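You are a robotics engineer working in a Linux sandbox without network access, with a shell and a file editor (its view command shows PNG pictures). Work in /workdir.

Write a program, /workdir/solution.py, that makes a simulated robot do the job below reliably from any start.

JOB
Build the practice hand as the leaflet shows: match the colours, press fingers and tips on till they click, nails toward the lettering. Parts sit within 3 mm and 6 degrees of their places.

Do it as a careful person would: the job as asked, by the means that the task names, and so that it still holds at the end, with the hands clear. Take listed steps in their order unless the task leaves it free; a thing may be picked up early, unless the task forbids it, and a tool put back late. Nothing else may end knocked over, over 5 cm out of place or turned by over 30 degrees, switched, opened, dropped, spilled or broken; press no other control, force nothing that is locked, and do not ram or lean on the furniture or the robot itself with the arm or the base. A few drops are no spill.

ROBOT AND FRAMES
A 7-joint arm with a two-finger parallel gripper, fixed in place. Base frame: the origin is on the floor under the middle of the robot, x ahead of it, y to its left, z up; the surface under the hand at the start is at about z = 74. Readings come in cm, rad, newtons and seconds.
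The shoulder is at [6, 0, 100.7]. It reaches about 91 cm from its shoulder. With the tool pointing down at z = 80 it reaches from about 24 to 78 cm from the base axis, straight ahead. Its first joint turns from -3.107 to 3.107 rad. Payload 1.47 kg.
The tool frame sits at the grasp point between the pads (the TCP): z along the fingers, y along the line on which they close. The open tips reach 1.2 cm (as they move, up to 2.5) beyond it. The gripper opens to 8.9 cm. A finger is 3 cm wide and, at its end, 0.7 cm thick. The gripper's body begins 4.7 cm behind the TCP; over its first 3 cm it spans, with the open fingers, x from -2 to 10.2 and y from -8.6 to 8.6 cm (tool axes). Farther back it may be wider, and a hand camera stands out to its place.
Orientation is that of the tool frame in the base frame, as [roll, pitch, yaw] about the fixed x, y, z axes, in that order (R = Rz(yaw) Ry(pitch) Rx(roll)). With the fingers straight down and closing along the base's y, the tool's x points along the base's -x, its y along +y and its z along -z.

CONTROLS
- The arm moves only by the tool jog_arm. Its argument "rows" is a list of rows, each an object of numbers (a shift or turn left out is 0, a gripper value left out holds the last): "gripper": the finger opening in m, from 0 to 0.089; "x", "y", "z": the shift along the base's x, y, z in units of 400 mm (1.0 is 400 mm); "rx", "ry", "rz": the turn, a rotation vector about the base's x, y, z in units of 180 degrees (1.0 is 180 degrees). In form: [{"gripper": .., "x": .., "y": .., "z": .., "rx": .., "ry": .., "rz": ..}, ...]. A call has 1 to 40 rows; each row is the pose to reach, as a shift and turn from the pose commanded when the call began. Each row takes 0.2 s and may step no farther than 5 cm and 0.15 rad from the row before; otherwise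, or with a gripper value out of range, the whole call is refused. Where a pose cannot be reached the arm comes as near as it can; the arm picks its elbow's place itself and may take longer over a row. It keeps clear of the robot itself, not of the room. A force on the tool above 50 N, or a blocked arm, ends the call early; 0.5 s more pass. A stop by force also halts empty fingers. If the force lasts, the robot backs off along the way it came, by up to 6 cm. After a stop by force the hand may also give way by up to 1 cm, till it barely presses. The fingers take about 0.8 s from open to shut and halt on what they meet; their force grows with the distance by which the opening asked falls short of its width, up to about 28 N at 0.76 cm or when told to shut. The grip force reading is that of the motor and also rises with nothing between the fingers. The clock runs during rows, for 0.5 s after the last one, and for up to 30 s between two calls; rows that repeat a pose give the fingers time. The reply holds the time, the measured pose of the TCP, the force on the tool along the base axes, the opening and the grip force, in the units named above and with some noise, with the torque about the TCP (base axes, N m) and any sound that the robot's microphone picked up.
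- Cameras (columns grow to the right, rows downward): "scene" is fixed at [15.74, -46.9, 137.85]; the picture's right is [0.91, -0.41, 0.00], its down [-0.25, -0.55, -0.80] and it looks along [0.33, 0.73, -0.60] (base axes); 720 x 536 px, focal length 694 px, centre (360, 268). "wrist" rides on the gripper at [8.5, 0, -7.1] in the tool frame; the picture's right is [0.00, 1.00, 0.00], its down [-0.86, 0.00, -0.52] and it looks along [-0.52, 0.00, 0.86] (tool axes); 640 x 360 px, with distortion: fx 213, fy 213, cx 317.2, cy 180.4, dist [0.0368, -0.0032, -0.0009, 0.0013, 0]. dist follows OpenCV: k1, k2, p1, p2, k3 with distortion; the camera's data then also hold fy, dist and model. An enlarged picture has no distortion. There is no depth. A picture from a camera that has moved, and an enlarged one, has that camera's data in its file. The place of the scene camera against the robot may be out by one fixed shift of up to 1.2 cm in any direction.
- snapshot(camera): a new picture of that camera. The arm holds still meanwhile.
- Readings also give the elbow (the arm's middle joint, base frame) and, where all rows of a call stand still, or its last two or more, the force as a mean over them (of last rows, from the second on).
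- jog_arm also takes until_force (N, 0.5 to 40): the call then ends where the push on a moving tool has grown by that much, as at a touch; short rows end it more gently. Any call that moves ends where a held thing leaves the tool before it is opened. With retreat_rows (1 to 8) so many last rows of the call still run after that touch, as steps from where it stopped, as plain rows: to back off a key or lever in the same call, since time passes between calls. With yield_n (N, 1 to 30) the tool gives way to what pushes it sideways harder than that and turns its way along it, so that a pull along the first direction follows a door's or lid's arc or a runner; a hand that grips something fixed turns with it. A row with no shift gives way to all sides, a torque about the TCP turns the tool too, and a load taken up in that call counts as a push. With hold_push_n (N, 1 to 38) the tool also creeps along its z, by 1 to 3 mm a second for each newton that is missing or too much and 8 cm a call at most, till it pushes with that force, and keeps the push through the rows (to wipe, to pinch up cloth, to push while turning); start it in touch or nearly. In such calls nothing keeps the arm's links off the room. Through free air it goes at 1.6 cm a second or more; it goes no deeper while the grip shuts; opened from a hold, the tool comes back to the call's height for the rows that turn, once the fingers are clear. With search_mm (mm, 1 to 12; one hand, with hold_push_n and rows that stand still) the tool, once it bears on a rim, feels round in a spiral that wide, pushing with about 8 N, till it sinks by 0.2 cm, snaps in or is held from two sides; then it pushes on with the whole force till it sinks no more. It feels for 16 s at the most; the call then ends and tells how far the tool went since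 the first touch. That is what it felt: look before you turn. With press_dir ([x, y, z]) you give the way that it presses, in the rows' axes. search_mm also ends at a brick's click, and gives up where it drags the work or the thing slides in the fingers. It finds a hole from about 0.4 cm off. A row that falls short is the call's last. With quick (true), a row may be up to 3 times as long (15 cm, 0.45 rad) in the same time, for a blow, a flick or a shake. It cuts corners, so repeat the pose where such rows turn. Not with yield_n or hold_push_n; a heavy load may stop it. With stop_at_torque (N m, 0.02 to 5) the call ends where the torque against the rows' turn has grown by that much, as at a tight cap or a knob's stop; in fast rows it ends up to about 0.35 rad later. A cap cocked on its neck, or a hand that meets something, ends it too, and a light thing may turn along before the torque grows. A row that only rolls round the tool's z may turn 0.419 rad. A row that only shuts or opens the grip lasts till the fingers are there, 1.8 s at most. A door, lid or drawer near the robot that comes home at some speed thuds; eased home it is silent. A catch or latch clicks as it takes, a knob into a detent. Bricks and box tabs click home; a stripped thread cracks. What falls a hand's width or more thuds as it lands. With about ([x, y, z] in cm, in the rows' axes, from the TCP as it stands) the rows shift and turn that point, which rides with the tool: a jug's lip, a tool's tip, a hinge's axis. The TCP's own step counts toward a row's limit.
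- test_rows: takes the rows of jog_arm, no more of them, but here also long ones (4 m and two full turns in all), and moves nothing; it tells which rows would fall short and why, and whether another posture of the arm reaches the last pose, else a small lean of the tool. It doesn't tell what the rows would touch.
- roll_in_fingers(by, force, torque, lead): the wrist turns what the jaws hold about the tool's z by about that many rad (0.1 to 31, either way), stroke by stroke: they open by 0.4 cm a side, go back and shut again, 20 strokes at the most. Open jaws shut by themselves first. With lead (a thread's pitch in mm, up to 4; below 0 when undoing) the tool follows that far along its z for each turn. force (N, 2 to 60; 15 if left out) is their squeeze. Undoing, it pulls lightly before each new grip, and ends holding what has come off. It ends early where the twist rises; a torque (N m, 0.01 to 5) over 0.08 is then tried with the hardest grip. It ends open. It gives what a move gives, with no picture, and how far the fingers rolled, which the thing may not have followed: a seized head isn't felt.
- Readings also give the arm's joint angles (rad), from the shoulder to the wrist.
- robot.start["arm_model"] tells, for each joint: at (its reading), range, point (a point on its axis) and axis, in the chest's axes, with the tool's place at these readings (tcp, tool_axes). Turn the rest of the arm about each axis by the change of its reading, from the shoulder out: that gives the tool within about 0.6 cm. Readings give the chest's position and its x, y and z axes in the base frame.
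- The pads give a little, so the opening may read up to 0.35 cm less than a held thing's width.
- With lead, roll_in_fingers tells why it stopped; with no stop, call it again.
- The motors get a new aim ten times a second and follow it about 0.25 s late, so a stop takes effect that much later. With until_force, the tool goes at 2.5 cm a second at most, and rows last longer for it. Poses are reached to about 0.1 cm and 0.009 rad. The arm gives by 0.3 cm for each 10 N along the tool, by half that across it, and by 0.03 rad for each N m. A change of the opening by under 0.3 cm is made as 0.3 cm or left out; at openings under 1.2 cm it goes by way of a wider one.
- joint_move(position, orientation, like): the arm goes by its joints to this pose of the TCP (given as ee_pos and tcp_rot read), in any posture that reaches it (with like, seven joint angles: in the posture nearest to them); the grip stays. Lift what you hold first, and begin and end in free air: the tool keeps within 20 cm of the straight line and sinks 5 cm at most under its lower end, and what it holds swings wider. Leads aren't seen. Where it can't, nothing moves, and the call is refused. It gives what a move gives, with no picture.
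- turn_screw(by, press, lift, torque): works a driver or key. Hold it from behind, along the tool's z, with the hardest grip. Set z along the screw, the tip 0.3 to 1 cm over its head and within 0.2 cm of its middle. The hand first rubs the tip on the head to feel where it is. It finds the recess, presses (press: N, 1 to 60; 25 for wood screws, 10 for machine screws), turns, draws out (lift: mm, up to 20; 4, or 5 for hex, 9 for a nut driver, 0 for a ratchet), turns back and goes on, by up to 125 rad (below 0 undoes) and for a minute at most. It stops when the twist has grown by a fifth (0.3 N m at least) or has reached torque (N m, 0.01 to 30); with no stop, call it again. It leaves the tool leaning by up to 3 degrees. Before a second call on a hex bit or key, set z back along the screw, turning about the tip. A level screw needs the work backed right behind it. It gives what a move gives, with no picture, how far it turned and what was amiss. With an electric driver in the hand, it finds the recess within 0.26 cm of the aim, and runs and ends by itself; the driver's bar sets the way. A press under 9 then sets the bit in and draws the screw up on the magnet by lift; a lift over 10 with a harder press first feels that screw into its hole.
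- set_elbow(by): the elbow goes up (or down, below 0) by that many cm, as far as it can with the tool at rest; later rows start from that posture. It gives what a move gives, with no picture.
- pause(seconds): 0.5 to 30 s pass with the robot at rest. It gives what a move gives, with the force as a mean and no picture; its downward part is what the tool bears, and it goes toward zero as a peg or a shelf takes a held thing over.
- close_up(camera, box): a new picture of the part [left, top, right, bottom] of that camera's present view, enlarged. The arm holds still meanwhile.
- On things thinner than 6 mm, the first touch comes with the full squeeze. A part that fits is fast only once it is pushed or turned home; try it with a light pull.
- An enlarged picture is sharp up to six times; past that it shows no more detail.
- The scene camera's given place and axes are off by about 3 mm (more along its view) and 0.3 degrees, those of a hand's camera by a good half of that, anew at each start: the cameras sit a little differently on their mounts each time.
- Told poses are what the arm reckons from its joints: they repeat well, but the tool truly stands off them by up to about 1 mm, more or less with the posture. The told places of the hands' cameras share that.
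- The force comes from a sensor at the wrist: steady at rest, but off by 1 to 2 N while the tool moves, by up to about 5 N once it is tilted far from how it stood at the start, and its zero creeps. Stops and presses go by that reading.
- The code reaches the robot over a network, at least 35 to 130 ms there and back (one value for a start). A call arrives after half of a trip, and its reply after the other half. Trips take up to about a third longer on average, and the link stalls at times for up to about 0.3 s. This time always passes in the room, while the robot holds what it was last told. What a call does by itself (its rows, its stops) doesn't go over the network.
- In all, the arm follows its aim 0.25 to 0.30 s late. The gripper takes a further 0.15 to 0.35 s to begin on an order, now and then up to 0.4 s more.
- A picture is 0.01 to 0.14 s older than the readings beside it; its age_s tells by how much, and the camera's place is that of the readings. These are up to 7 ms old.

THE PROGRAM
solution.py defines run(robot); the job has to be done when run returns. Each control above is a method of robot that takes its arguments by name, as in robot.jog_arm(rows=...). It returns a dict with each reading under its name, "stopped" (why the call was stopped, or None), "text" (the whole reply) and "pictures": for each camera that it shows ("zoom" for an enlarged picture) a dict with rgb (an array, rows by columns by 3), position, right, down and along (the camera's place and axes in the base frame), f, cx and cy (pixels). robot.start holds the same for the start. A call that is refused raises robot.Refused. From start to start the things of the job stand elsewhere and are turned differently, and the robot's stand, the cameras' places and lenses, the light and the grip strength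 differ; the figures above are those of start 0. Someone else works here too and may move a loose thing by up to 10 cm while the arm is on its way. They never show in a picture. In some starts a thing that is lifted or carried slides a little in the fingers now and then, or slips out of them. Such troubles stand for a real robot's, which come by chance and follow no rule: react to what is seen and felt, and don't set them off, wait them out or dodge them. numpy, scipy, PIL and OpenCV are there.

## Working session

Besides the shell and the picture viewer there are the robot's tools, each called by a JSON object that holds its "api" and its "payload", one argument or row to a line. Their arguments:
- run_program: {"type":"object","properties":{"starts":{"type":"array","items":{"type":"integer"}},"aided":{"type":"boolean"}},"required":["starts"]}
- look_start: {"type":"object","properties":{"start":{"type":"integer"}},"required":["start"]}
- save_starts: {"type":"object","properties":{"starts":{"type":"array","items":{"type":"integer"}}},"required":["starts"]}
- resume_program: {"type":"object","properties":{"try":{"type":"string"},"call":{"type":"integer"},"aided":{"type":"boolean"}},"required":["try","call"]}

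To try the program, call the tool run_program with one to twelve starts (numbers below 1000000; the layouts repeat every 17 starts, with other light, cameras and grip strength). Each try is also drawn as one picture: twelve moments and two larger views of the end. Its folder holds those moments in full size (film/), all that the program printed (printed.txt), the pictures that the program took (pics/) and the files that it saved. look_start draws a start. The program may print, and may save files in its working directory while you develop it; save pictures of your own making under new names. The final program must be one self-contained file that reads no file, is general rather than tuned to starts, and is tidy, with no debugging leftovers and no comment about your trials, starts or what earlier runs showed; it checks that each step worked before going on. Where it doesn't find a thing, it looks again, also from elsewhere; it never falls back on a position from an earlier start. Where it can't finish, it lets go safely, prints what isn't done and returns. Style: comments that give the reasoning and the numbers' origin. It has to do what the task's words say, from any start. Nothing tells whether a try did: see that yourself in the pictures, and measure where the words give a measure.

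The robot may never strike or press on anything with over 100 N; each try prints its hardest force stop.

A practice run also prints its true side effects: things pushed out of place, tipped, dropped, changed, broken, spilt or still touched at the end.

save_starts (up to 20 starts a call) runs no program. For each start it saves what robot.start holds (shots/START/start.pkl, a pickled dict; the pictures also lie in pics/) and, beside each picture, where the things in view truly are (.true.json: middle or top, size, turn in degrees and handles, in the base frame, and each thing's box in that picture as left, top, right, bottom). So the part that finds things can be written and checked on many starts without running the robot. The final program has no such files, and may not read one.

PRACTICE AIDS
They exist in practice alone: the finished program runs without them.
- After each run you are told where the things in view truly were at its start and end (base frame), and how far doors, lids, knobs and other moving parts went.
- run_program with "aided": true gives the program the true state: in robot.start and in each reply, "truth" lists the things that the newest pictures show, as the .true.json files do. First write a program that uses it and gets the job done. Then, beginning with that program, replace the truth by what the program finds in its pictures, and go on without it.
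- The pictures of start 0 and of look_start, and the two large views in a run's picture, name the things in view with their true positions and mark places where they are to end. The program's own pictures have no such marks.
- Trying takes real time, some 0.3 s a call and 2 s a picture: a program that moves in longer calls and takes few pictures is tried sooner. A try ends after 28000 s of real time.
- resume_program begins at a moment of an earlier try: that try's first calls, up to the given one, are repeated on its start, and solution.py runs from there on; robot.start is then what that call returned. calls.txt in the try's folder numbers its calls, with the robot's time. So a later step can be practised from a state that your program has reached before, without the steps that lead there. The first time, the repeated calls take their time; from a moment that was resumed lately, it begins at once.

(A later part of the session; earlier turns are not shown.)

```bash
cd /workdir; cat src/a_head.py src/b_shapes.py
```

```text
"""Builds the practice hand of the leaflet: ring, palm, thumb, its tip, fingers, tips.

Units are cm, degrees and newtons; a pose is a 4 x 4 matrix in the robot's base frame.
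"""
import functools
import itertools
from collections import namedtuple

import cv2
import numpy as np
from scipy.spatial import ConvexHull
from scipy.spatial.transform import Rotation

X, Y, Z = np.eye(3)


# ---------------------------------------------------------------- poses

def turn(axis, degrees):
    """The pose that turns about a unit axis through the origin."""
    return frame(cv2.Rodrigues(np.radians(degrees) * np.asarray(axis, float))[0])


def frame(axes=None, origin=(0, 0, 0)):
    pose = np.eye(4)
    if axes is not None:
        pose[:3, :3] = axes
    pose[:3, 3] = origin
    return pose


def shift(*xyz):
    return frame(origin=xyz[0] if len(xyz) == 1 else xyz)


def inverse(pose):
    return frame(pose[:3, :3].T, -pose[:3, :3].T @ pose[:3, 3])


def carry(pose, points):
    return np.asarray(points, float) @ pose[:3, :3].T + pose[:3, 3]


def unit(vector):
    return vector / np.maximum(np.linalg.norm(vector, axis=-1, keepdims=True), 1e-12)


def rotvec(axes):
    return Rotation.from_matrix(axes[:3, :3]).as_rotvec()


def heading(vector):
    return np.degrees(np.arctan2(vector[1], vector[0]))


def angle(a, b):
    return np.degrees(np.arccos(np.clip(unit(a) @ unit(b), -1, 1)))


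def apart(a, b):
    return np.linalg.norm(a[:3, 3] - b[:3, 3])


def twist(a, b):
    return np.degrees(np.linalg.norm(rotvec(inverse(a) @ b)))


def wrap(degrees):
    return (degrees + 180) % 360 - 180


def nudge(pose, step, about):
    """The pose shifted by step[:3] and turned by the rotation vector step[3:] about a point."""
    return shift(about + step[:3]) @ frame(cv2.Rodrigues(step[3:])[0]) @ shift(-about) @ pose


def upright(origin, yaw):
    return shift(origin) @ turn(Z, yaw)


def lying(origin, towards, roll=0.0):
    """A pose whose z is level and points to the heading; with no roll its -y is on top."""
    return shift(origin) @ turn(Z, towards - 90) @ turn(X, -90) @ turn(Z, roll)


# ---------------------------------------------------------------- shapes

class Solid:
    """A rigid shape: a union of convex pieces (colour, corners), and sharp edges on its faces
    (start, end, the face's normal) that show within its outline.  Its outline is trusted
    from the height lowest up."""

    def __init__(self, pieces, creases=(), lowest=-np.inf):
        self.lowest = lowest
        self.colours = [colour for colour, _ in pieces]
        self.corners = [np.asarray(corners, float) for _, corners in pieces]
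        self.creases = list(creases)
        self.planes = [np.unique(ConvexHull(c).equations.round(4), axis=0).astype(np.float32)
                       for c in self.corners]
        self.balls = [(c.mean(0), np.linalg.norm(c - c.mean(0), axis=1).max())
                      for c in self.corners]
        self.points = np.vstack(self.corners)
        self.middle = (self.points.min(0) + self.points.max(0)) / 2
        self.radius = np.linalg.norm(self.points - self.middle, axis=1).max()

    def cast(self, pose, eye, rays):
        """How far each unit ray goes till it meets the shape, and which piece it meets."""
        eye, rays = carry(inverse(pose), eye), rays @ pose[:3, :3]
        depth, met = np.full(len(rays), np.inf), np.full(len(rays), -1)
        for piece, (planes, (centre, radius)) in enumerate(zip(self.planes, self.balls)):
            along = rays @ (centre - eye)
            near = np.flatnonzero(np.sum((centre - eye) ** 2) - along ** 2 < radius ** 2)
            if not len(near):
                continue
            slope = rays[near].astype(np.float32) @ planes[:, :3].T
            slope[np.abs(slope) < 1e-7] = 1e-7
            reach = -(planes[:, :3] @ eye + planes[:, 3]).astype(np.float32) / slope
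            enter = np.where(slope < 0, reach, -np.inf).max(1)
            leave = np.where(slope > 0, reach, np.inf).min(1)
            hit = (enter < leave) & (enter > 0) & (enter < depth[near])
            depth[near[hit]], met[near[hit]] = enter[hit], piece
        return depth, met


def oval(z, a, b=None, x=0.0, power=2.0, count=24):
    """A level ring of points; a power over 2 makes it squarer than an ellipse."""
    t = np.arange(count) * 2 * np.pi / count
    c, s = (np.sign(v) * np.abs(v) ** (2 / power) for v in (np.cos(t), np.sin(t)))
    return np.column_stack([x + a * c, (a if b is None else b) * s, np.full(count, float(z))])


def block(xs, ys, zs):
    return np.array(list(itertools.product(xs, ys, zs)), float)


def loft(colour, rings):
    return [(colour, np.vstack(pair)) for pair in zip(rings, rings[1:])]


def rectangle(a, b, z, normal):
    corners = np.array([[a, b, z], [-a, b, z], [-a, -b, z], [a, -b, z]], float)
    return [(corners[i - 1], corners[i], normal) for i in range(4)]


def peg(colour, x, z, radius=None, height=None):
    radius, height = radius or PEG_RADIUS, height or PEG_HEIGHT
    return colour, np.vstack([oval(z, radius, x=x, count=16),
                              oval(z + height - PEG_CHAMFER[1], radius, x=x, count=16),
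                              oval(z + height, radius - PEG_CHAMFER[0], x=x, count=16)])


# The kit's sizes, measured in enlarged pictures.  Each part has its origin in the middle of
# its underside and z up as it is built in; the nails and the lettering face -y.
COLOURS = ("red", "orange", "green", "blue", "purple")
PEG_RADIUS, PEG_HEIGHT, PEG_CHAMFER = 0.4, 1.1, (0.11, 0.16)
FINGER_LENGTH = dict(red=2.2, orange=4.2, green=5.4, blue=4.7, purple=2.83)
FINGER_RADII = dict(red=(1.075, 1.0), orange=(0.96, 0.88), green=(0.96, 0.88),
                    blue=(0.96, 0.88), purple=(0.87, 0.81))      # at the foot and at the top
FINGER_SWELL = (-0.02, 0.04)           # off that taper at 0.28 and 0.62 of the length
TIP_RADIUS = dict(red=1.01, orange=0.89, green=0.89, blue=0.89, purple=0.815)
TIP_PROFILE = ((0.05, 1.0), (1.5, 0.99), (2.11, 0.886), (2.51, 0.66), (2.73, 0.354))
NAIL_OUTLINE = ((0.94, 0.51), (1.2, 0.76), (1.8, 0.725), (2.6, 0.785), (3.22, 0.63), (3.64, 0.32))
NAIL_RISE, NAIL_BEND, NAIL_THICK = 0.1, 0.585, 0.08
PALM_PEGS = dict(red=(-6.2, 5.6), orange=(-3.3, 9.0), green=(-1.1, 9.0),
                 blue=(1.1, 9.0), purple=(3.3, 9.0))              # x and z of their feet
PALM_PROFILE = ((0.0, 2.5, 1.8), (1.2, 2.46, 1.79), (2.3, 2.7, 1.73), (3.5, 3.26, 1.7),
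                (5.3, 4.1, 1.6), (7.55, 4.5, 1.45), (9.0, 4.47, 1.13))     # z and the half axes
PALM_POWER = 2.85
STUMP_PROFILE = ((1.87, -2.2, 0.96, 1.14), (3.55, -4.4, 1.6, 1.35), (4.75, -5.48, 1.6, 1.27),
                 (5.6, -6.18, 1.13, 1.1))                         # z, x, and the half axes
RING_SIZE, RING_POWER = (2.9, 2.2, 1.4), 2.6
RING_PROFILE = ((0.0, 0.13), (0.3, 0.0), (1.1, 0.0), (1.4, 0.13))          # z and the inset
SLOT = (1.15, 0.55)
BASE_SIZE = (7.75, 6.2, 1.5)
POST, POST_CHAMFER = (1.1, 0.5, 5.4), (0.15, 0.22)
BOARD_THICK = 0.8
# The two boards: half sizes, and their pins' places, radius and height.
BOARDS = (((9.5, 12.5), [(x, y) for x in (-6, 0, 6) for y in (7.8, -2.7)]
           + [(x, y) for x in (-3, 3) for y in (2.8, -7.2)], 0.35, 0.8),
          ((9.0, 10.0), [(1.0, 4.5)], 0.5, 1.6))


def finger_solid(colour):
    length, (foot, top) = FINGER_LENGTH[colour], FINGER_RADII[colour]
    waist, knuckle = (oval(s * length, foot + (top - foot) * s + swell)
                      for s, swell in zip((0.28, 0.62), FINGER_SWELL))
    return Solid([("skin", np.vstack([oval(0, foot - 0.04), oval(0.05, foot), waist])),
                  ("skin", np.vstack([waist, knuckle, oval(length - 0.05, top),
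                                      oval(length, top - 0.04)])),
                  peg(colour, 0, length)])


def tip_solid(colour):
    r = TIP_RADIUS[colour]
    body = np.vstack([oval(0, r - 0.04)] + [oval(z, r * k) for z, k in TIP_PROFILE])

    def nail_line(across):
        return [[across * half * r, -r - NAIL_RISE + inner + NAIL_BEND * r * (across * half) ** 2, z]
                for z, half in NAIL_OUTLINE for inner in (0, NAIL_THICK)]

    return Solid([("skin", body)] + loft(colour, [nail_line(t) for t in np.linspace(-1, 1, 5)]))


def palm_solid():
    return Solid(loft("skin", [oval(z, a, b, power=PALM_POWER, count=32)
                               for z, a, b in PALM_PROFILE])
                 + loft("skin", [oval(z, a, b, x) for z, x, a, b in STUMP_PROFILE])
                 + [peg(colour, x, z) for colour, (x, z) in PALM_PEGS.items()])


def ring_solid():
    a, b, height = RING_SIZE
    rings = [oval(z, a - inset, b - inset, power=RING_POWER, count=40) for z, inset in RING_PROFILE]
    # The lower half of the polished rim mirrors what the ring lies on.
    return Solid([("gold", np.vstack(rings))], rectangle(*SLOT, height, Z), lowest=height / 2)


def base_solid():
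    a, b, height = BASE_SIZE
    x, y, top = POST
    c, drop = POST_CHAMFER
    disc = np.vstack([oval(0, a - 0.3, b - 0.3, count=64), oval(height, a, b, count=64)])
    post = np.vstack([block((-x, x), (-y, y), (height, top - drop)),
                      block((c - x, x - c), (c - y, y - c), (top,))])
    return Solid([("black", disc), (None, post)],
                 rectangle(x - c, y - c, top, Z) + rectangle(x, y, top - drop, Z))


def board_solid(half_sizes):
    a, b = half_sizes
    return Solid([("board", block((-a, a), (-b, b), (0, BOARD_THICK)))])


def pins_solid(places, radius, height):
    return Solid([(None, peg(None, x, BOARD_THICK, radius, height)[1] + [0, y, 0]) for x, y in places])


def leaflet_solid():
    """A tent card with its origin in the middle of its front edge."""
    return Solid([("white", [(x, y, z) for x in (-21, 21) for y, z in ((0, 0), (13.4, 26.5), (19.3, 0))])])


# The jaws in the tool frame, from enlarged pictures: a rubber pad on a plate with a rib behind.
# Each layer: half width, from and to (out from the pad's face), set-back at the tip, rounding.
JAW_LAYERS = ((1.465, 0.0, 0.2, 0.11, 0.28), (1.58, 0.2, 0.7, 0.0, 0.34), (0.8, 0.7, 1.35, 0.95, 0.02))
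JAW_LENGTH, JAW_LINK, JAW_PIVOT = 4.1, 5.45, (0.93, -2.95)


def jaw_tip(opening):
    """How far the tips reach beyond the TCP: the jaws swing on parallel links."""
    return JAW_PIVOT[1] + np.sqrt(JAW_LINK ** 2 - (opening / 2 - JAW_PIVOT[0]) ** 2)


def jaws_solid(opening):
    tip, pieces = jaw_tip(opening), []
    for side, (half, inner, outer, back, r) in itertools.product((-1, 1), JAW_LAYERS):
        edge = [(half, tip - JAW_LENGTH)] + [(half - r + r * np.cos(t), tip - back - r + r * np.sin(t))
                                             for t in np.radians([0, 30, 60, 90])]
        pieces.append(("black" if half > 1 else None, [(x * sign, side * (opening / 2 + y), z) for x, z in edge
                                 for sign in (-1, 1) for y in (inner, outer)]))
    return Solid(pieces, lowest=tip - 2.5)


def hand_pieces(opening):
    """The rest of the hand in the tool frame, as convex pieces with 2 mm to spare."""
    swing = np.degrees(np.arcsin((opening / 2 - JAW_PIVOT[0]) / JAW_LINK))
    tip, half = jaw_tip(opening), opening / 2
    knuckle = carry(shift(0, 3.5, -8.8) @ turn(X, -swing),
                    [[0, -1.5, 0], [0, 1.3, -0.5], [0, 3.0, 4.4], [0, 2.6, 5.2], [0, -1.5, 6.0]])[:, 1:]
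    finger = [(half + 0.3, tip - 3.4), (half + 1.9, tip - 3.4), (half + 3.4, tip - 5.2),
              (half + 0.3, tip - 6.0)]
    links = [np.array([(x, side * y, z) for y, z in profile for x in (-1.6, 1.6)])
             for side in (-1, 1) for profile in (knuckle, finger)]
    body = np.vstack([block((-2.3, 2.3), (-5.2, 5.2), (-4.5,)), block((-3.9, 3.9), (-5.2, 5.2), (-15,))])
    box = block((-5.6, -3.0), (-1.8, 1.8), (-7.7, -12.1))
    camera = np.array([(x, y, -z) for x, z in ((7.1, 7.4), (9.5, 6.1), (11.1, 8.8), (8.8, 10.2))
                       for y in (-1.6, 1.6)])
    bracket = np.vstack([block((8.5,), (-1, 1), (-8.3, -10.3)), block((3.0,), (-1, 1), (-12, -14.2))])
    flange = np.vstack([oval(z, 4.3, 6.2, count=12) for z in (-15, -19)])
    return links + [body, box, camera, bracket, flange]
```

```bash
cd /workdir; cat src/c_vision.py
```

```text
# ---------------------------------------------------------------- pictures

def ramp(value, low, high):
    """0 at low, 1 at high (either may be the greater one)."""
    return np.clip((value - low) / (high - low), 0, 1)


class View:
    """An undistorted picture with its camera's pose (x right, y down, z along).  The gains undo
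    the camera's colour cast; hand lists what rode with the camera, as (solid, pose)."""

    def __init__(self, picture, pose, gains=(1, 1, 1), hand=()):
        raw = cv2.GaussianBlur(picture["rgb"].astype(np.float32), (0, 0), 0.7)
        self.rgb, self.clipped = raw * np.float32(gains), ramp(raw[..., 0], 232, 250)
        self.hand = list(hand)
        self.pose, self.eye = pose, pose[:3, 3]
        self.f, self.centre = picture["f"], np.array([picture["cx"], picture["cy"]])
        self.size = np.array(self.rgb.shape[1::-1])
        self.maps = {}

    def project(self, points):
        local = (np.asarray(points, float) - self.eye) @ self.pose[:3, :3]
        return self.centre + self.f * local[..., :2] / np.maximum(local[..., 2:], 1e-3)

    def rays(self, pixels):
        flat = (np.asarray(pixels, float) - self.centre) / self.f
        return unit(np.concatenate([flat, np.ones_like(flat[..., :1])], -1)) @ self.pose[:3, :3].T

    def on_level(self, pixels, z):
        rays = self.rays(pixels)
        return self.eye + rays * (z - self.eye[2]) / np.minimum(rays[..., 2:], -1e-3)

    def scale(self, point):
        """Pixels to the cm at a point."""
        return self.f / max((point - self.eye) @ self.pose[:3, 2], 1e-3)

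    def shows(self, pixels, margin=0):
        return np.all((pixels >= margin) & (pixels < self.size - margin), axis=-1)

    def read(self, image, pixels):
        """The image at a two-dimensional array of places; pixel i spans i to i + 1."""
        return cv2.remap(image, (pixels - 0.5).astype(np.float32), None, cv2.INTER_LINEAR,
                         borderMode=cv2.BORDER_REPLICATE)

    def logs(self):
        if "logs" not in self.maps:
            self.maps["logs"] = cv2.split(np.log(cv2.GaussianBlur(self.rgb, (0, 0), 0.7) + 6))
        return self.maps["logs"]

    def balance(self):
        """Gains that give the green boards their usual colour, or None if none shows.  They are
        known by how their colour ratios differ from the commonest ones, the wood's."""
        r, g, b = self.logs()
        u, v, lit = r - g, g - b, g > 4.2
        counts, us, vs = np.histogram2d(u[lit], v[lit], (60, 50), ((0, 0.6), (0.2, 0.7)))
        i, j = np.unravel_index(cv2.GaussianBlur(counts, (0, 0), 1.5).argmax(), counts.shape)
        board = (np.hypot(u - us[i] + 0.38, v - vs[j] + 0.22) < 0.11) & lit
        board = cv2.erode(board.astype(np.uint8), np.ones((3, 3))) > 0
        if board.sum() > 1500:
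            return np.array([114, 135, 118]) / np.median(self.rgb[board], axis=0)

    def share(self, colour):
        """How surely each pixel has a colour, 0 to 1.  The ratios u = ln(R/G) and v = ln(G/B)
        do not change with shade; the limits lie between the materials' measured clusters."""
        if colour not in self.maps:
            r, g, b = self.logs()
            u, v = r - g, g - b
            # Skin is pinker than wood by 0.13.  Where the red clips, the blue alone tells.
            pink = np.maximum(u - 0.7 * v, self.clipped * (0.34 - v))
            lit = ramp(np.maximum(np.maximum(r, g), b), 3.3, 3.7)
            rules = dict(
                red=lambda: (ramp(u, 0.5, 0.75), ramp(v / (abs(u) + 0.01), 0.5, 0.3),
                             ramp(v, -0.45, -0.25), lit),
                orange=lambda: (ramp(u - 0.12 * v, 0.42, 0.56), lit,
                                ramp(v / (abs(u) + 0.01), 0.3, 0.5)),
                green=lambda: (ramp(u, 0.05, -0.1), ramp(v - u, 0.45, 0.7), ramp(v, 0.15, 0.3)),
                blue=lambda: (ramp(v, -0.05, -0.3), ramp(u, 0.15, 0.0)),
                purple=lambda: (ramp(v, -0.02, -0.25), ramp(u, 0.05, 0.2),
                                ramp(u + 2 * v, 0.6, 0.3)),
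                gold=lambda: (ramp(v - u, 0.2, 0.4), ramp(v, 0.45, 0.6), ramp(u, -0.12, -0.02)),
                board=lambda: (ramp(u, 0.02, -0.08), ramp(v - u, 0.7, 0.45), ramp(v, -0.1, 0.03)),
                skin=lambda: (ramp(pink, 0.03, 0.1), ramp(u, 0.7, 0.5), ramp(v, -0.02, 0.1),
                              ramp(r, 3.9, 4.3)),
                wood=lambda: (ramp(abs(u - 0.7 * v), 0.16, 0.08), ramp(v, 0.15, 0.25),
                              ramp(v, 0.75, 0.6), ramp(r, 3.9, 4.3)),
                white=lambda: (ramp(abs(u - 0.04), 0.12, 0.08), ramp(abs(v - 0.06), 0.17, 0.1),
                               ramp(g, 4.2, 4.5)),
                black=lambda: (np.maximum(ramp(r, 4.4, 4.0), ramp(v, 0.22, 0.12)
                                          * ramp(abs(u - 0.04), 0.13, 0.08)),))
            self.maps[colour] = np.prod(rules[colour](), axis=0)
        return self.maps[colour]

    def blobs(self, colour, least):
        """Pixel lists of a colour's patches of so many pixels at least, the largest first."""
        count, labels, stats, _ = cv2.connectedComponentsWithStats(
            (self.share(colour) > 0.5).astype(np.uint8))
        order = [i for i in 1 + np.argsort(-stats[1:, 4]) if stats[i, 4] >= least]
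        return [np.argwhere(labels == i)[:, ::-1] + 0.5 for i in order[:20]]


def first_met(things, eye, rays):
    """Depth and colour of what each ray meets first among things, given as (solid, pose)."""
    depth, colours = np.full(len(rays), np.inf), np.full(len(rays), "", object)
    for solid, pose in things:
        to = carry(pose, solid.middle) - eye
        if np.any(to @ to - (rays @ to) ** 2 < solid.radius ** 2):
            reach, piece = solid.cast(pose, eye, rays)
            nearer = reach < depth
            depth[nearer] = reach[nearer]
            colours[nearer] = np.array(solid.colours, object)[piece[nearer]]
    return depth, colours


def outline(solid, pose, view, others=()):
    """Points (in the solid's frame) at which its edges should show in a view, with their
    outward normals in the picture and the colour within ("" for a crease)."""
    spacing = max(3.0, view.scale(carry(pose, solid.middle)) * min(solid.radius, 4) / 25)
    points, normals, colours = [], [], []

    def along(corners, pixels, colour):
        steps = np.diff(pixels, axis=0)
        lengths = np.linalg.norm(steps, axis=1)
        ends = np.cumsum(lengths)
        at = np.arange(spacing / 2, ends[-1], max(spacing, ends[-1] / 300))
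        edge = np.searchsorted(ends, at)
        part = 1 - (ends[edge] - at) / lengths[edge]
        points.append(corners[edge] + part[:, None] * (corners[edge + 1] - corners[edge]))
        normals.append(unit(steps[edge][:, ::-1] * [1, -1]))
        colours.extend([colour] * len(at))

    for colour, corners in zip(solid.colours, solid.corners):
        if colour:
            pixels = view.project(carry(pose, corners))
            hull = cv2.convexHull(pixels.astype(np.float32), returnPoints=False)[:, 0]
            hull = np.append(hull, hull[0])
            along(corners[hull], pixels[hull], colour)
    for start, end, normal in solid.creases:
        if unit(view.eye - carry(pose, start)) @ pose[:3, :3] @ normal > 0.2:
            ends = np.array([0.9 * start + 0.1 * end, 0.1 * start + 0.9 * end])
            along(ends, view.project(carry(pose, ends)), "")
    points, normals, colours = np.vstack(points), np.vstack(normals), np.array(colours, object)
    pixels = view.project(carry(pose, points))
    keep = view.shows(pixels, 4) & (points[:, 2] > solid.lowest)
    points, normals, colours, pixels = points[keep], normals[keep], colours[keep], pixels[keep]
    # An edge shows where its own colour lies just within it, and neither that colour nor
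    # anything nearer lies just beyond it.
    away = np.linalg.norm(carry(pose, points) - view.eye, axis=1)
    rays = view.rays(np.vstack([pixels - normals, pixels + 1.5 * normals]))
    depth, met = (a.reshape(2, -1) for a in first_met([(solid, pose), *others, *view.hand], view.eye, rays))
    edge = (met[0] == colours) & (met[1] != colours) & (depth[1] > away - 0.12)
    keep = np.where(colours == "", depth.min(0) > away - 0.4, edge & (depth[0] > away - 1.5))
    return points[keep], normals[keep], colours[keep]


def find_edges(view, pixels, normals, colours, reach, scale):
    """How far out along each normal the edge lies, within reach pixels (nan where none)."""
    width = 2 + int(scale > 50)
    # A body's rim takes on the colour of its surroundings: look up to 1.2 mm within it.
    within = width + 1 + int(0.12 * scale)
    steps = np.arange(-int(reach) - within - width, int(reach) + 3 * width + 1)
    places = pixels[:, None] + steps[:, None] * normals[:, None]
    rgb = view.read(view.rgb, places)

    def sides(profile):
        sums = np.cumsum(profile, axis=1)
        means = (sums[:, width:] - sums[:, :-width]) / width
        return means[:, :-width], means[:, width:]

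    middles = steps[width:-width] + 0.5
    change = np.linalg.norm(np.subtract(*sides(np.sqrt(rgb))), axis=2)
    score = change / (change + 0.7)
    for colour in set(colours) - {""}:
        own = colours == colour
        inner, outer = sides(view.read(view.share(colour), places[own]))
        inner = cv2.dilate(inner, np.ones((1, within)), anchor=(within - 1, 0))
        score[own] *= inner - cv2.erode(outer, np.ones((1, width)), anchor=(0, 0))
    score *= (1 - 0.4 * (middles / (reach + 1)) ** 2) * (np.abs(middles) <= reach + 0.5)
    best = score.argmax(1)
    # The colours tell which edge it is; the steepest change beside it tells just where.
    close = np.clip(best[:, None] + np.arange(-2, 3), 0, len(middles) - 1)
    weight = np.linalg.norm(np.subtract(*sides(rgb)), axis=2)[np.arange(len(best))[:, None], close]
    weight = np.maximum(weight - 0.6 * weight.max(1, keepdims=True), 1e-6)
    offset = (weight * middles[close]).sum(1) / weight.sum(1)
    found = score.max(1) > np.where(colours == "", 0.35, 0.15)
    return np.where(found & view.shows(pixels + offset[:, None] * normals, 2), offset, np.nan)


def fit(solid, pose, views, prior, others=(), reaches=(0.5, 0.35, 0.2, 0.12, 0.08)):
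    """Moves a solid till its edges lie on those of the views.  prior(pose) gives what is known
    beforehand, as errors in standard deviations.  Returns the pose and the share of the edges
    that were found in place (the mean over its colours, so that a peg counts as a body does)."""
    for reach in (*reaches, None):
        about = carry(pose, solid.middle)
        rows, errors, hits = [], [], {}
        for view in views:
            scale = view.scale(about)
            if not view.shows(view.project(about), -scale * solid.radius) or scale > 1000:
                continue
            points, normals, colours = outline(solid, pose, view, others)
            if len(points) < 8:
                continue
            points = carry(pose, points)
            pixels = view.project(points)
            span = max(2.0, (reach or reaches[-1]) * scale)
            offset = find_edges(view, pixels, normals, colours, span, scale)
            found = np.isfinite(offset)
            offset = np.nan_to_num(offset)
            for colour in set(colours):
                good = found & (np.abs(offset) < max(1.5, 0.05 * scale))
                hits.setdefault(colour, []).extend(good[colours == colour])
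            slope = np.stack([np.sum((view.project(points + 0.01 * axis) - pixels) * normals, 1)
                              for axis in (X, Y, Z)], 1) / 0.01
            # Errors of neighbouring points go together: a view counts as 30 points, each good
            # to half a pixel and 0.1 mm, or to a part of the span while that is wide.
            sigma = 0.5 + 0.01 * scale + 0.1 * span
            weight = found * np.sqrt(30 / max(len(points), 30) / (1 + (3 * offset / span) ** 2))
            rows.append(np.hstack([slope, np.cross(points - about, slope)]) * weight[:, None] / sigma)
            errors.append(offset * weight / sigma)
        if not rows:
            return pose, 0.0
        if reach is None:
            counts = np.sqrt([len(h) for h in hits.values()])
            return pose, float(np.average([np.mean(h) for h in hits.values()], weights=counts))
        known = prior(pose)
        rows.append(np.stack([prior(nudge(pose, 1e-4 * e, about)) - known for e in np.eye(6)], 1) / 1e-4)
        rows.append(np.diag([1, 1, 1, 3, 3, 3]) / reach)       # no leaps beyond what was searched
        errors += [-known, np.zeros(6)]
        pose = nudge(pose, np.linalg.lstsq(np.vstack(rows), np.hstack(errors), rcond=None)[0], about)


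def near(guess, cm, degrees):
    """A prior: the pose is within so many cm and degrees of a guess, along the guess's axes."""
    back = inverse(guess)

    def prior(pose):
        local = back @ pose
        return np.hstack([local[:3, 3] / cm, np.degrees(cv2.Rodrigues(local[:3, :3])[0][:, 0]) / degrees])
    return prior
```

```bash
cd /workdir; cat src/d_find.py src/e_arm.py
```

```text
# ---------------------------------------------------------------- recognising the parts

class Part:
    """A part of the kit and what is known about it."""

    def __init__(self, kind, colour, solid):
        self.kind, self.colour, self.solid = kind, colour, solid
        self.name = f"{colour} {kind}" if colour else kind
        self.pose = None          # where it was last seen; None while it is not known
        self.built = False
        self.misses = []          # tool poses at which taking it from there has failed
        # Points well within each piece: they must show the piece's colour from any side.
        self.probes = {}
        for own, corners in zip(solid.colours, solid.corners):
            if own:
                extremes = corners[np.hstack([corners.argmin(0), corners.argmax(0)])]
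                self.probes.setdefault(own, []).extend(0.6 * extremes + 0.4 * corners.mean(0))

    def centre(self, pose=None):
        return carry(self.pose if pose is None else pose, self.solid.middle)

    def stands(self):
        return angle(self.pose[:3, 2], Z) < 30


def make_parts():
    """The parts in the order of the leaflet."""
    def both(colours):
        return ([Part("finger", c, finger_solid(c)) for c in colours]
                + [Part("tip", c, tip_solid(c)) for c in colours])
    return ([Part("base", None, base_solid()), Part("ring", None, ring_solid()),
             Part("palm", None, palm_solid())] + both(COLOURS[:1]) + both(COLOURS[1:]))


def resting(part, guess, height_known=0.5):
    """A prior for a part at rest about as guessed: upright on the flat, or lying, perhaps
    with one end on a pin or on a board's edge."""
    level = part.kind != "ring" and angle(guess[:3, 2], Z) < 30
    up, height = inverse(guess)[:3, :3] @ Z, part.centre(guess)[2]

    def prior(pose):
        lean = pose[:2, 2] / 0.01 if level else (pose[2, :3] - up) / [0.5, 0.5, 0.15]
        return np.append(lean, (part.centre(pose)[2] - height) / height_known)
    return prior


def likeness(part, poses, view):
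    """A quick test of many poses: how well the probes show their colours."""
    poses, score = np.array(poses), 0.0
    any_own = np.max([view.share(colour) for colour in part.probes], axis=0)
    for colour, probes in part.probes.items():
        pixels = view.project(np.einsum("nij,pj->npi", poses[:, :3, :3], probes) + poses[:, None, :3, 3])
        # A piece may hide another, so any colour of the part earns half.
        shown = (view.read(view.share(colour), pixels) + view.read(any_own, pixels)) / 2
        share = 1.0 if colour == "skin" else 0.6 / max(len(part.probes) - 1, 1)
        score = score + share * np.mean(shown * view.shows(pixels), axis=1)
    return score / (1.6 if "skin" in part.probes else 0.6)


def patches(view, colour, z, least, most):
    """A colour's patches as points on the level z, those of a fitting area (cm2) only."""
    for pixels in view.blobs(colour, 6):
        points = view.on_level(pixels, z)
        middle = points.mean(0)
        ray = unit(middle - view.eye)
        area = len(pixels) * (ray @ view.pose[:3, 2]) / view.scale(middle) ** 2
        if least <= area <= most and ray[2] < -0.3:
            yield points


def anchored(poses, anchor, view, pixel):
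    """The poses, moved level so that their anchor point shows at a pixel."""
    return [shift(view.on_level(pixel, carry(p, anchor)[2]) - carry(p, anchor)) @ p for p in poses]


def guesses(part, view, floor):
    """Groups of poses for a part on the level floor, a group for each mark of it in a view."""
    headings = range(0, 360, 15)
    if part.kind == "finger":
        anchor = (FINGER_LENGTH[part.colour] + PEG_HEIGHT / 2) * Z
        for points in patches(view, part.colour, floor + 1, 0.08, 1.6):
            pixel = view.project(points).mean(0)
            yield anchored([upright(floor * Z, 0)], anchor, view, pixel)
            yield anchored([lying((floor + 0.95) * Z, h) for h in headings], anchor, view, pixel)
    elif part.kind == "tip":
        for points in patches(view, part.colour, floor + 1, 0.08, 4.5):
            pixel = view.project(points).mean(0)
            for lies, rolls in ((False, [0]), (True, [125, -125]), (True, [0, 60, -60, 180])):
                poses = [lying((floor + 0.9) * Z, h, roll) if lies else upright(floor * Z, h)
                         for h in headings for roll in rolls]
                # The whole nail may show, or just its free end.
                yield [p for z in (2.2, 2.6, 3.0) for p in anchored(poses, [0, -0.8, z], view, pixel)]
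    elif part.kind == "palm":
        for colour, (x, z) in PALM_PEGS.items():
            anchor = [x, 0, z + PEG_HEIGHT / 2]
            for points in patches(view, colour, floor + 5, 0.08, 1.6):
                pixel = view.project(points).mean(0)
                yield anchored([upright(floor * Z, h) for h in range(0, 360, 5)], anchor, view, pixel)
                yield anchored([lying((floor + 1.4) * Z, h, roll) for h in range(0, 360, 5)
                                for roll in (0, 180)], anchor, view, pixel)
    elif part.kind == "ring":
        for points in patches(view, "gold", floor + 1, 6, 35):
            for more in (0, 45, 90, 135):
                yield [upright([*points.mean(0)[:2], floor], long_axis(points) + more)]
    else:
        for points in patches(view, "black", floor + 1, 70, 220):
            yield [upright([*points.mean(0)[:2], floor], long_axis(points))]


def long_axis(points):
    return heading(np.linalg.eigh(np.cov(points[:, :2].T))[1][:, 1])


def search(part, views, floor, others=(), where=None):
    """Poses at which the views show a part, as (quality, pose), the best first.
    where(point) may rule places out."""
    tries = []
    for view in views:
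        for poses in guesses(part, view, floor):
            scores = likeness(part, poses, view)
            pose = poses[scores.argmax()]
            if scores.max() > 0.55 and (where is None or where(part.centre(pose))):
                tries.append((scores.max(), pose, view))
    tries.sort(key=lambda t: -t[0])
    fits, begun = [], []
    for _, pose, view in tries:
        if len(begun) < 10 and not any(alike(part, pose, other, 0.4, 12) for other in begun):
            begun.append(pose)
            prior = resting(part, pose)
            pose, quality = fit(part.solid, pose, [view], prior, others, (0.6, 0.5, 0.35, 0.2))
            if quality > 0.3:
                fits.append((quality, pose, prior))
    fits.sort(key=lambda t: -t[0])
    found, begun = [], []
    for _, pose, prior in fits:
        if len(begun) < 4 and not any(alike(part, pose, other, 0.3, 10) for other in begun):
            begun.append(pose)
            found.append(fit(part.solid, pose, views, prior, others)[::-1])
    return sorted(found, key=lambda t: -t[0])


def alike(part, a, b, cm, degrees):
    """Whether two poses of a part are the same within limits, as far as its shape tells."""
    across = angle(a[:3, 0], b[:3, 0])
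    across = dict(finger=0, ring=min(across, 180 - across)).get(part.kind, across)
    return (np.linalg.norm(part.centre(a) - part.centre(b)) < cm
            and max(angle(a[:3, 2], b[:3, 2]), across) < degrees)


# ---------------------------------------------------------------- recognising the rest

def roughness(pose, points, views, colour=None):
    """The fine contrast at some points of a thing, relative to its brightness there; nan where
    no view shows them all (in the colour, if one is given)."""
    seen = []
    for view in views:
        pixels = view.project(carry(pose, points))[None]
        scale = view.scale(carry(pose, points[0]))
        if scale > 8 and view.shows(pixels, 2).all() and (
                colour is None or view.read(view.share(colour), pixels).mean() > 0.85):
            grey = view.rgb[..., 1]
            fine, coarse = (view.read(cv2.blur(grey, (int(1 + cm * scale),) * 2), pixels)
                            for cm in (0.1, 1.0))
            seen.append(np.std(fine - coarse) / (coarse.mean() + 20))
    return np.mean(seen) if seen else np.nan


def lettering(base, views):
    """How much more print the base shows on its -y side than on the other; 0 if not seen."""
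    strip = block(np.arange(-2.7, 2.7, 0.1), np.arange(-4.8, -3.2, 0.1), (BASE_SIZE[2],))
    near_side, far_side = (roughness(base @ turn(Z, yaw), strip, views) for yaw in (0, 180))
    return np.nan_to_num(near_side - far_side)


def flat(guess, height_known):
    """A prior for a thing that stands flat at about the guess's height."""
    return lambda pose: np.append(pose[:2, 2] / 0.002, (pose[2, 3] - guess[2, 3]) / height_known)


def find_boards(views, level):
    """The poses of the two boards, up to half a turn; None for one that is not seen."""
    fits = []
    for view in views:
        for points in patches(view, "board", level + BOARD_THICK, 120, 600):
            middle, _, yaw = cv2.minAreaRect(points[:, :2].astype(np.float32))
            for which, more in itertools.product((0, 1), (0, 90)):
                guess = upright([*middle, level], yaw + more)
                pose, quality = fit(board_solid(BOARDS[which][0]), guess, [view], flat(guess, 0.05),
                                    reaches=(2, 1.5, 1, 0.6, 0.4))
                fits.append((quality, which, pose))
    found = [None, None]
    for quality, which, pose in sorted(fits, key=lambda t: -t[0]):
        other = found[1 - which]
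        if quality > 0.45 and found[which] is None and (other is None or apart(other, pose) > 15):
            found[which] = pose
    return found


def face_pins(board, pose, views):
    """The board's pose or the half-turned one, whichever has its pins where some show."""
    _, places, _, height = board
    spot = block(np.linspace(-0.6, 0.6, 9), np.linspace(-0.6, 0.6, 9), (BOARD_THICK + height / 2,))

    def evidence(pose):      # a plain board is rough by about 0.01, one with a pin by 0.08
        return np.nansum([min(roughness(pose @ shift(x, y, 0), spot, views, "board"), 0.07) - 0.04
                          for x, y in places])
    return max(pose, pose @ turn(Z, 180), key=evidence)


def find_leaflet(views, base):
    """The leaflet's pose, from its white face with wood before it and beside it; or None."""
    solid = leaflet_solid()
    inside = [(x, 0.45 * up, 0.89 * up) for x in np.linspace(-19.5, 19.5, 9) for up in (1.5, 3)]
    before = [(x, -1.5, 0) for x in np.linspace(-19.5, 19.5, 9)]
    beside = [(x, 0.45 * up, 0.89 * up) for x in (-23, 23) for up in (1, 3, 5)]
    places = base[:3, 3] + block(np.arange(-46, 47, 1.5), np.arange(-46, 47, 1.5), (0,))
    best = (0.0, None)
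    for yaw in range(0, 360, 4):
        axes = turn(Z, yaw)[:3, :3]
        away = (places - base[:3, 3]) @ axes
        ahead = places[(away[:, 1] > 7) & (away[:, 1] < 35) & (np.abs(away[:, 0]) < 25)]
        score = 1.0
        for colour, probes in (("white", inside), ("wood", before), ("wood", beside)):
            pixels = [view.project(ahead[:, None] + probes @ axes.T) for view in views]
            seen = sum(view.shows(p) for view, p in zip(views, pixels))
            shown = sum(view.read(view.share(colour), p) * view.shows(p) for view, p in zip(views, pixels))
            score = score * np.mean((shown + 0.1) / (seen + 0.2), axis=1)
        best = max(best, (score.max(), upright(ahead[score.argmax()], yaw)), key=lambda t: t[0])
    if best[0] > 0.4:
        return fit(solid, best[1], views, flat(best[1], 0.05), reaches=(1.5, 1, 0.6))[0]


# ---------------------------------------------------------------- the arm's kinematics

class Chain:
    """The arm's joints, from robot.start["arm_model"]."""

    def __init__(self, start):
        model = start["arm_model"]
        chest = frame(np.array(start["chest axes"]).T, start["chest position"])
        self.zero = np.array(model["at"])
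        self.low, self.high = np.array(model["range"]).T
        self.points = carry(chest, model["point"])
        self.axes = unit(np.array(model["axis"]) @ chest[:3, :3].T)
        self.tool = chest @ frame(Rotation.from_matrix(np.array(model["tool_axes"]).T).as_matrix(),
                                  model["tcp"])
        self.shoulder = self.points[0]

    def forward(self, joints):
        """The tool's pose, and a point on each joint's axis and that axis."""
        axes, origin = np.eye(3), np.zeros(3)
        points, directions = np.empty((7, 3)), np.empty((7, 3))
        for i, change in enumerate(joints - self.zero):
            points[i], directions[i] = axes @ self.points[i] + origin, axes @ self.axes[i]
            axes = axes @ cv2.Rodrigues(change * self.axes[i])[0]
            origin = points[i] - axes @ self.points[i]
        return frame(axes, origin) @ self.tool, points, directions

    def solve(self, pose, joints, margin=0.06):
        """Joint angles for a pose, from a first guess on, or None.  The spare freedom goes to
        keeping the third joint near zero, which keeps the elbow up."""
        joints = np.array(joints, float)
        for attempt in range(40):
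            tool, points, axes = self.forward(joints)
            # 30 cm weigh as much as a radian.
            error = np.append((pose[:3, 3] - tool[:3, 3]) / 30,
                              cv2.Rodrigues(pose[:3, :3] @ tool[:3, :3].T)[0])
            if attempt > 3 and np.abs(error).max() < 1e-3:
                return joints
            slope = np.hstack([np.cross(axes, tool[:3, 3] - points) / 30, axes]).T
            back = slope.T @ np.linalg.inv(slope @ slope.T + 1e-3 * np.eye(6))
            wish = -joints * [0, 0, 0.5, 0, 0, 0, 0] * (attempt < 8)
            step = back @ (error - slope @ wish) + wish
            joints += step * min(1, 0.5 / (np.abs(step).max() + 1e-9))
            joints[[4, 6]] = np.radians(wrap(np.degrees(joints[[4, 6]])))
            joints[:6] = np.clip(joints, self.low + margin, self.high - margin)[:6]
        return None
```

```bash
cd /workdir; cat src/f_robot.py src/g_room.py
```

```text
# ---------------------------------------------------------------- the robot

DOWN = np.diag([-1.0, 1, -1, 1])


def tool_pose(tcp, yaw, tilt=0.0):
    """Fingers down, the camera on the side away from the heading yaw; a tilt swings the
    fingers toward the camera's side, which lifts the camera."""
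    return shift(tcp) @ turn(Z, yaw) @ turn(Y, tilt) @ DOWN


def camera_pose(picture):
    axes = np.array([picture["right"], picture["down"], picture["along"]]).T
    return frame(Rotation.from_matrix(axes).as_matrix(), picture["position"])


class Arm:
    """The controls, with poses as matrices."""

    def __init__(self, robot):
        self.robot, self.chain = robot, Chain(robot.start)
        self.note(robot.start)
        self.lenses = robot.start["pictures"]
        self.told_mount = inverse(self.tool) @ camera_pose(self.lenses["wrist"])
        self.mount_error, self.gains = np.eye(4), np.ones(3)

    def note(self, reply):
        self.reply = reply
        self.tool = frame(Rotation.from_euler("xyz", reply["tcp_rot"]).as_matrix(), reply["ee_pos"])
        self.joints, self.opening = np.array(reply["joint angles"]), reply["opening"]
        self.force = np.array(reply["wrist_force"])
        return reply

    def jog(self, goal=None, opening=None, step=4.0, rest=0, **options):
        """A straight move in rows of so many cm, then so many rows at rest."""
        goal = self.tool if goal is None else goal
        move = np.append(goal[:3, 3] - self.tool[:3, 3], rotvec(goal @ inverse(self.tool)))
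        count = int(np.clip(np.ceil(max(np.linalg.norm(move[:3]) / step,
                                        np.linalg.norm(move[3:]) / 0.14)), 1, 40 - rest))
        rows = [dict(zip(("x", "y", "z", "rx", "ry", "rz"),
                         map(float, min(i / count, 1) * move / np.repeat([40, np.pi], 3))))
                for i in range(1, count + rest + 1)]
        if opening is not None:
            rows = [dict(row, gripper=float(np.clip(opening / 100, 0, 0.089))) for row in rows]
        return self.note(self.robot.jog_arm(rows=rows, **options))

    def still(self, count, opening=None, **options):
        """Rows that keep the pose."""
        row = dict(z=0.0) if opening is None else dict(gripper=float(np.clip(opening / 100, 0, 0.089)))
        return self.note(self.robot.jog_arm(rows=[row] * count, **options))

    def swing(self, goal, joints):
        return self.note(self.robot.joint_move(
            position=goal[:3, 3].tolist(), like=list(map(float, joints)),
            orientation=Rotation.from_matrix(goal[:3, :3]).as_euler("xyz").tolist()))

    def camera(self, tool=None):
        return (self.tool if tool is None else tool) @ self.told_mount @ self.mount_error

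    def view(self, point, radius, camera="wrist"):
        """An enlarged picture that shows a ball about a point."""
        lens = self.lenses[camera]
        local = carry(inverse(self.camera() if camera == "wrist" else camera_pose(lens)), point)
        flat = local[:2] / max(local[2], 1.0)
        k1, k2 = lens.get("dist", (0, 0))[:2]
        middle = [lens["cx"], lens["cy"]] + lens["f"] * flat * (1 + k1 * (flat @ flat))
        size = np.array(lens["rgb"].shape[1::-1])
        wanted = lens["f"] * radius / max(local[2], 1.0) * np.sqrt(1 + flat @ flat)
        half = size * np.clip(wanted / size[1], 1 / 12, 1 / 2)     # sharp up to six times
        middle = np.clip(middle, half, size - half)
        picture = self.robot.close_up(
            camera=camera, box=np.append(middle - half, middle + half).tolist())["pictures"]["zoom"]
        if camera != "wrist":
            return View(picture, camera_pose(picture))
        return View(picture, camera_pose(picture) @ self.mount_error, self.gains, [self.jaws()])

    def jaws(self):
        return jaws_solid(self.opening), self.tool

    def calibrate(self):
        """Finds how the hand's camera sits on its mount, from the jaws that it sees."""
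        self.still(1, 4.0)
        view = self.view(carry(self.tool, [0, 0, 1.8]), 1.9)
        jaws = view.hand.pop()
        # The mount is told to 0.2 degrees, but only to 2 or 3 mm.
        seen, quality = fit(*jaws, [view], near(self.tool, 0.3, 0.05),
                            reaches=(0.5, 0.4, 0.3, 0.2, 0.1, 0.05, 0.04))
        if quality > 0.7:
            self.mount_error = self.mount_error @ inverse(view.pose) @ self.tool @ inverse(seen) @ view.pose
        return quality > 0.7


# ---------------------------------------------------------------- room to move

def surface(pieces, spacing):
    """Points all over convex pieces, about so far apart."""
    points = []
    for corners in pieces:
        for triangle in corners[ConvexHull(corners).simplices]:
            n = int(np.linalg.norm(triangle - np.roll(triangle, 1, 0), axis=1).max() / spacing) + 1
            i, j = np.triu_indices(n + 1)
            points.append(np.column_stack([i, j - i, n - j]) @ triangle / n)
    points = np.vstack(points)
    first = np.unique(np.round(points / (0.8 * spacing)), axis=0, return_index=True)[1]
    return np.vstack([points[first], *pieces]).astype(np.float32)


@functools.lru_cache(maxsize=None)
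def hand_points(millimetres):
    opening = millimetres / 10
    return np.vstack([surface(jaws_solid(opening).corners, 0.3), surface(hand_pieces(opening), 0.8)])


def hand_at(tool, opening):
    return carry(tool, hand_points(round(10 * opening)))


class Clutter:
    """Height maps of the floor (table and boards) and of what stands on it.  What clears them
    at some pose can also come straight down to that pose."""
    CELL = 0.125
    MARGINS = (0.125, 0.25, 0.5, 1.0, 2.0)

    def __init__(self, things, boards, level):
        corners = np.vstack([carry(pose, solid.points) for solid, pose in things + boards]
                            + [np.zeros((0, 3))] * bool(things + boards) or [np.zeros((1, 3))])
        self.corner = corners.min(0)[:2] - 10
        self.count = 8 * (1 + (corners.max(0)[:2] + 10 - self.corner).astype(int))
        self.floor = self.widen(self.draw(boards, level), 2)
        self.tops, top, done = [], self.draw(things, 0), 0
        for cells in (round(margin / self.CELL) for margin in self.MARGINS):
            top, done = self.widen(top, cells - done), cells
            self.tops.append(top)
        # For the arm's links: cells of 1 cm, widened by 7 cm in all.
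        self.coarse = self.widen(np.maximum(top[::8, ::8], self.floor[::8, ::8]), 5)

    def draw(self, things, ground):
        heights = np.full(self.count, ground, np.float32)
        for solid, pose in things:
            for corners, planes in zip(solid.corners, solid.planes):
                corners, planes = carry(pose, corners), planes @ inverse(pose)
                cells = (corners[:, :2] - self.corner) / self.CELL - 0.5
                low = cells.min(0).astype(int)
                mask = np.zeros(cells.max(0).astype(int) + 2 - low, np.uint8)
                hull = cv2.convexHull(np.round(16 * (cells - low)[:, ::-1]).astype(np.int32))
                i, j = (np.argwhere(cv2.fillConvexPoly(mask, hull, 1, shift=4)) + low).T
                places = np.column_stack([self.corner + self.CELL * (np.column_stack([i, j]) + 0.5),
                                          np.zeros(len(i)), np.ones(len(i))])
                roofs = planes[planes[:, 2] > 0.3]
                top = np.min(-places @ roofs.T / roofs[:, 2], axis=1, initial=corners[:, 2].max())
                heights[i, j] = np.maximum(heights[i, j], top)
        return heights

    @staticmethod
    def widen(heights, cells):
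        for i in range(cells):      # squares and crosses in turn make nearly a disc
            heights = cv2.dilate(heights, cv2.getStructuringElement(
                cv2.MORPH_RECT if i % 2 == 0 else cv2.MORPH_CROSS, (3, 3)))
        return heights

    def cells(self, points):
        return tuple(np.clip((points[:, :2] - self.corner) / self.CELL, 0, self.count - 1).astype(int).T)

    def gap(self, points):
        """The least height of the points over the floor."""
        return np.min(points[:, 2] - self.floor[self.cells(points)])

    def room(self, points):
        """The widest of the margins that all the points keep from the things."""
        cells, kept = self.cells(points), 0.0
        for margin, top in zip(self.MARGINS, self.tops):
            if np.any(points[:, 2] < top[cells] + margin):
                break
            kept = margin
        return kept

    def spares(self, chain, joints):
        """Whether the wrist and the forearm, 6.5 cm in radius at most, keep clear."""
        tool, points, _ = chain.forward(joints)
        line = np.vstack([carry(tool, [[0, 0, -22], [0, 0, -25]]), np.linspace(points[4], points[3], 9)])
        i, j = self.cells(line)
        return np.all(line[:, 2] > self.coarse[i // 8, j // 8] + 7.5)


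class World:
    """What is known to stand on the table."""

    def __init__(self):
        self.level = 74.0
        self.parts = make_parts()
        self.base, self.ring, self.palm = self.parts[:3]
        self.boards, self.fixtures = [], []
        self.marks = []           # points that are known to be on the table

    def things(self, without=None):
        return self.fixtures + [(part.solid, part.pose) for part in self.parts
                                if part.pose is not None and part is not without]

    def clutter(self, without=None):
        return Clutter(self.things(without), self.boards, self.level)

    def floor(self, point):
        boarded = any(np.all(np.abs(carry(inverse(pose), point)[:2]) < solid.points.max(0)[:2])
                      for solid, pose in self.boards)
        return self.level + BOARD_THICK * boarded

    def host(self, part):
        """What a part goes onto."""
        if part.kind == "tip":
            return next(p for p in self.parts if p.kind == "finger" and p.colour == part.colour)
        return self.palm if part.kind == "finger" else self.base

    def seat(self, part):
        """The pose that a part is to have, on its host as that stands now."""
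        if part.kind in ("ring", "palm"):
            return self.base.pose @ shift(0, 0, BASE_SIZE[2] + RING_SIZE[2] * (part.kind == "palm"))
        palm = self.palm.pose if self.palm.built else self.seat(self.palm)
        x, z = PALM_PEGS[part.colour]
        seat = palm @ shift(x, 0, z)
        if part.kind == "tip":
            finger = self.host(part)
            top = (finger.pose if finger.built else seat) @ shift(0, 0, FINGER_LENGTH[part.colour])
            seat = frame(seat[:3, :3], top[:3, 3])
        return seat
```

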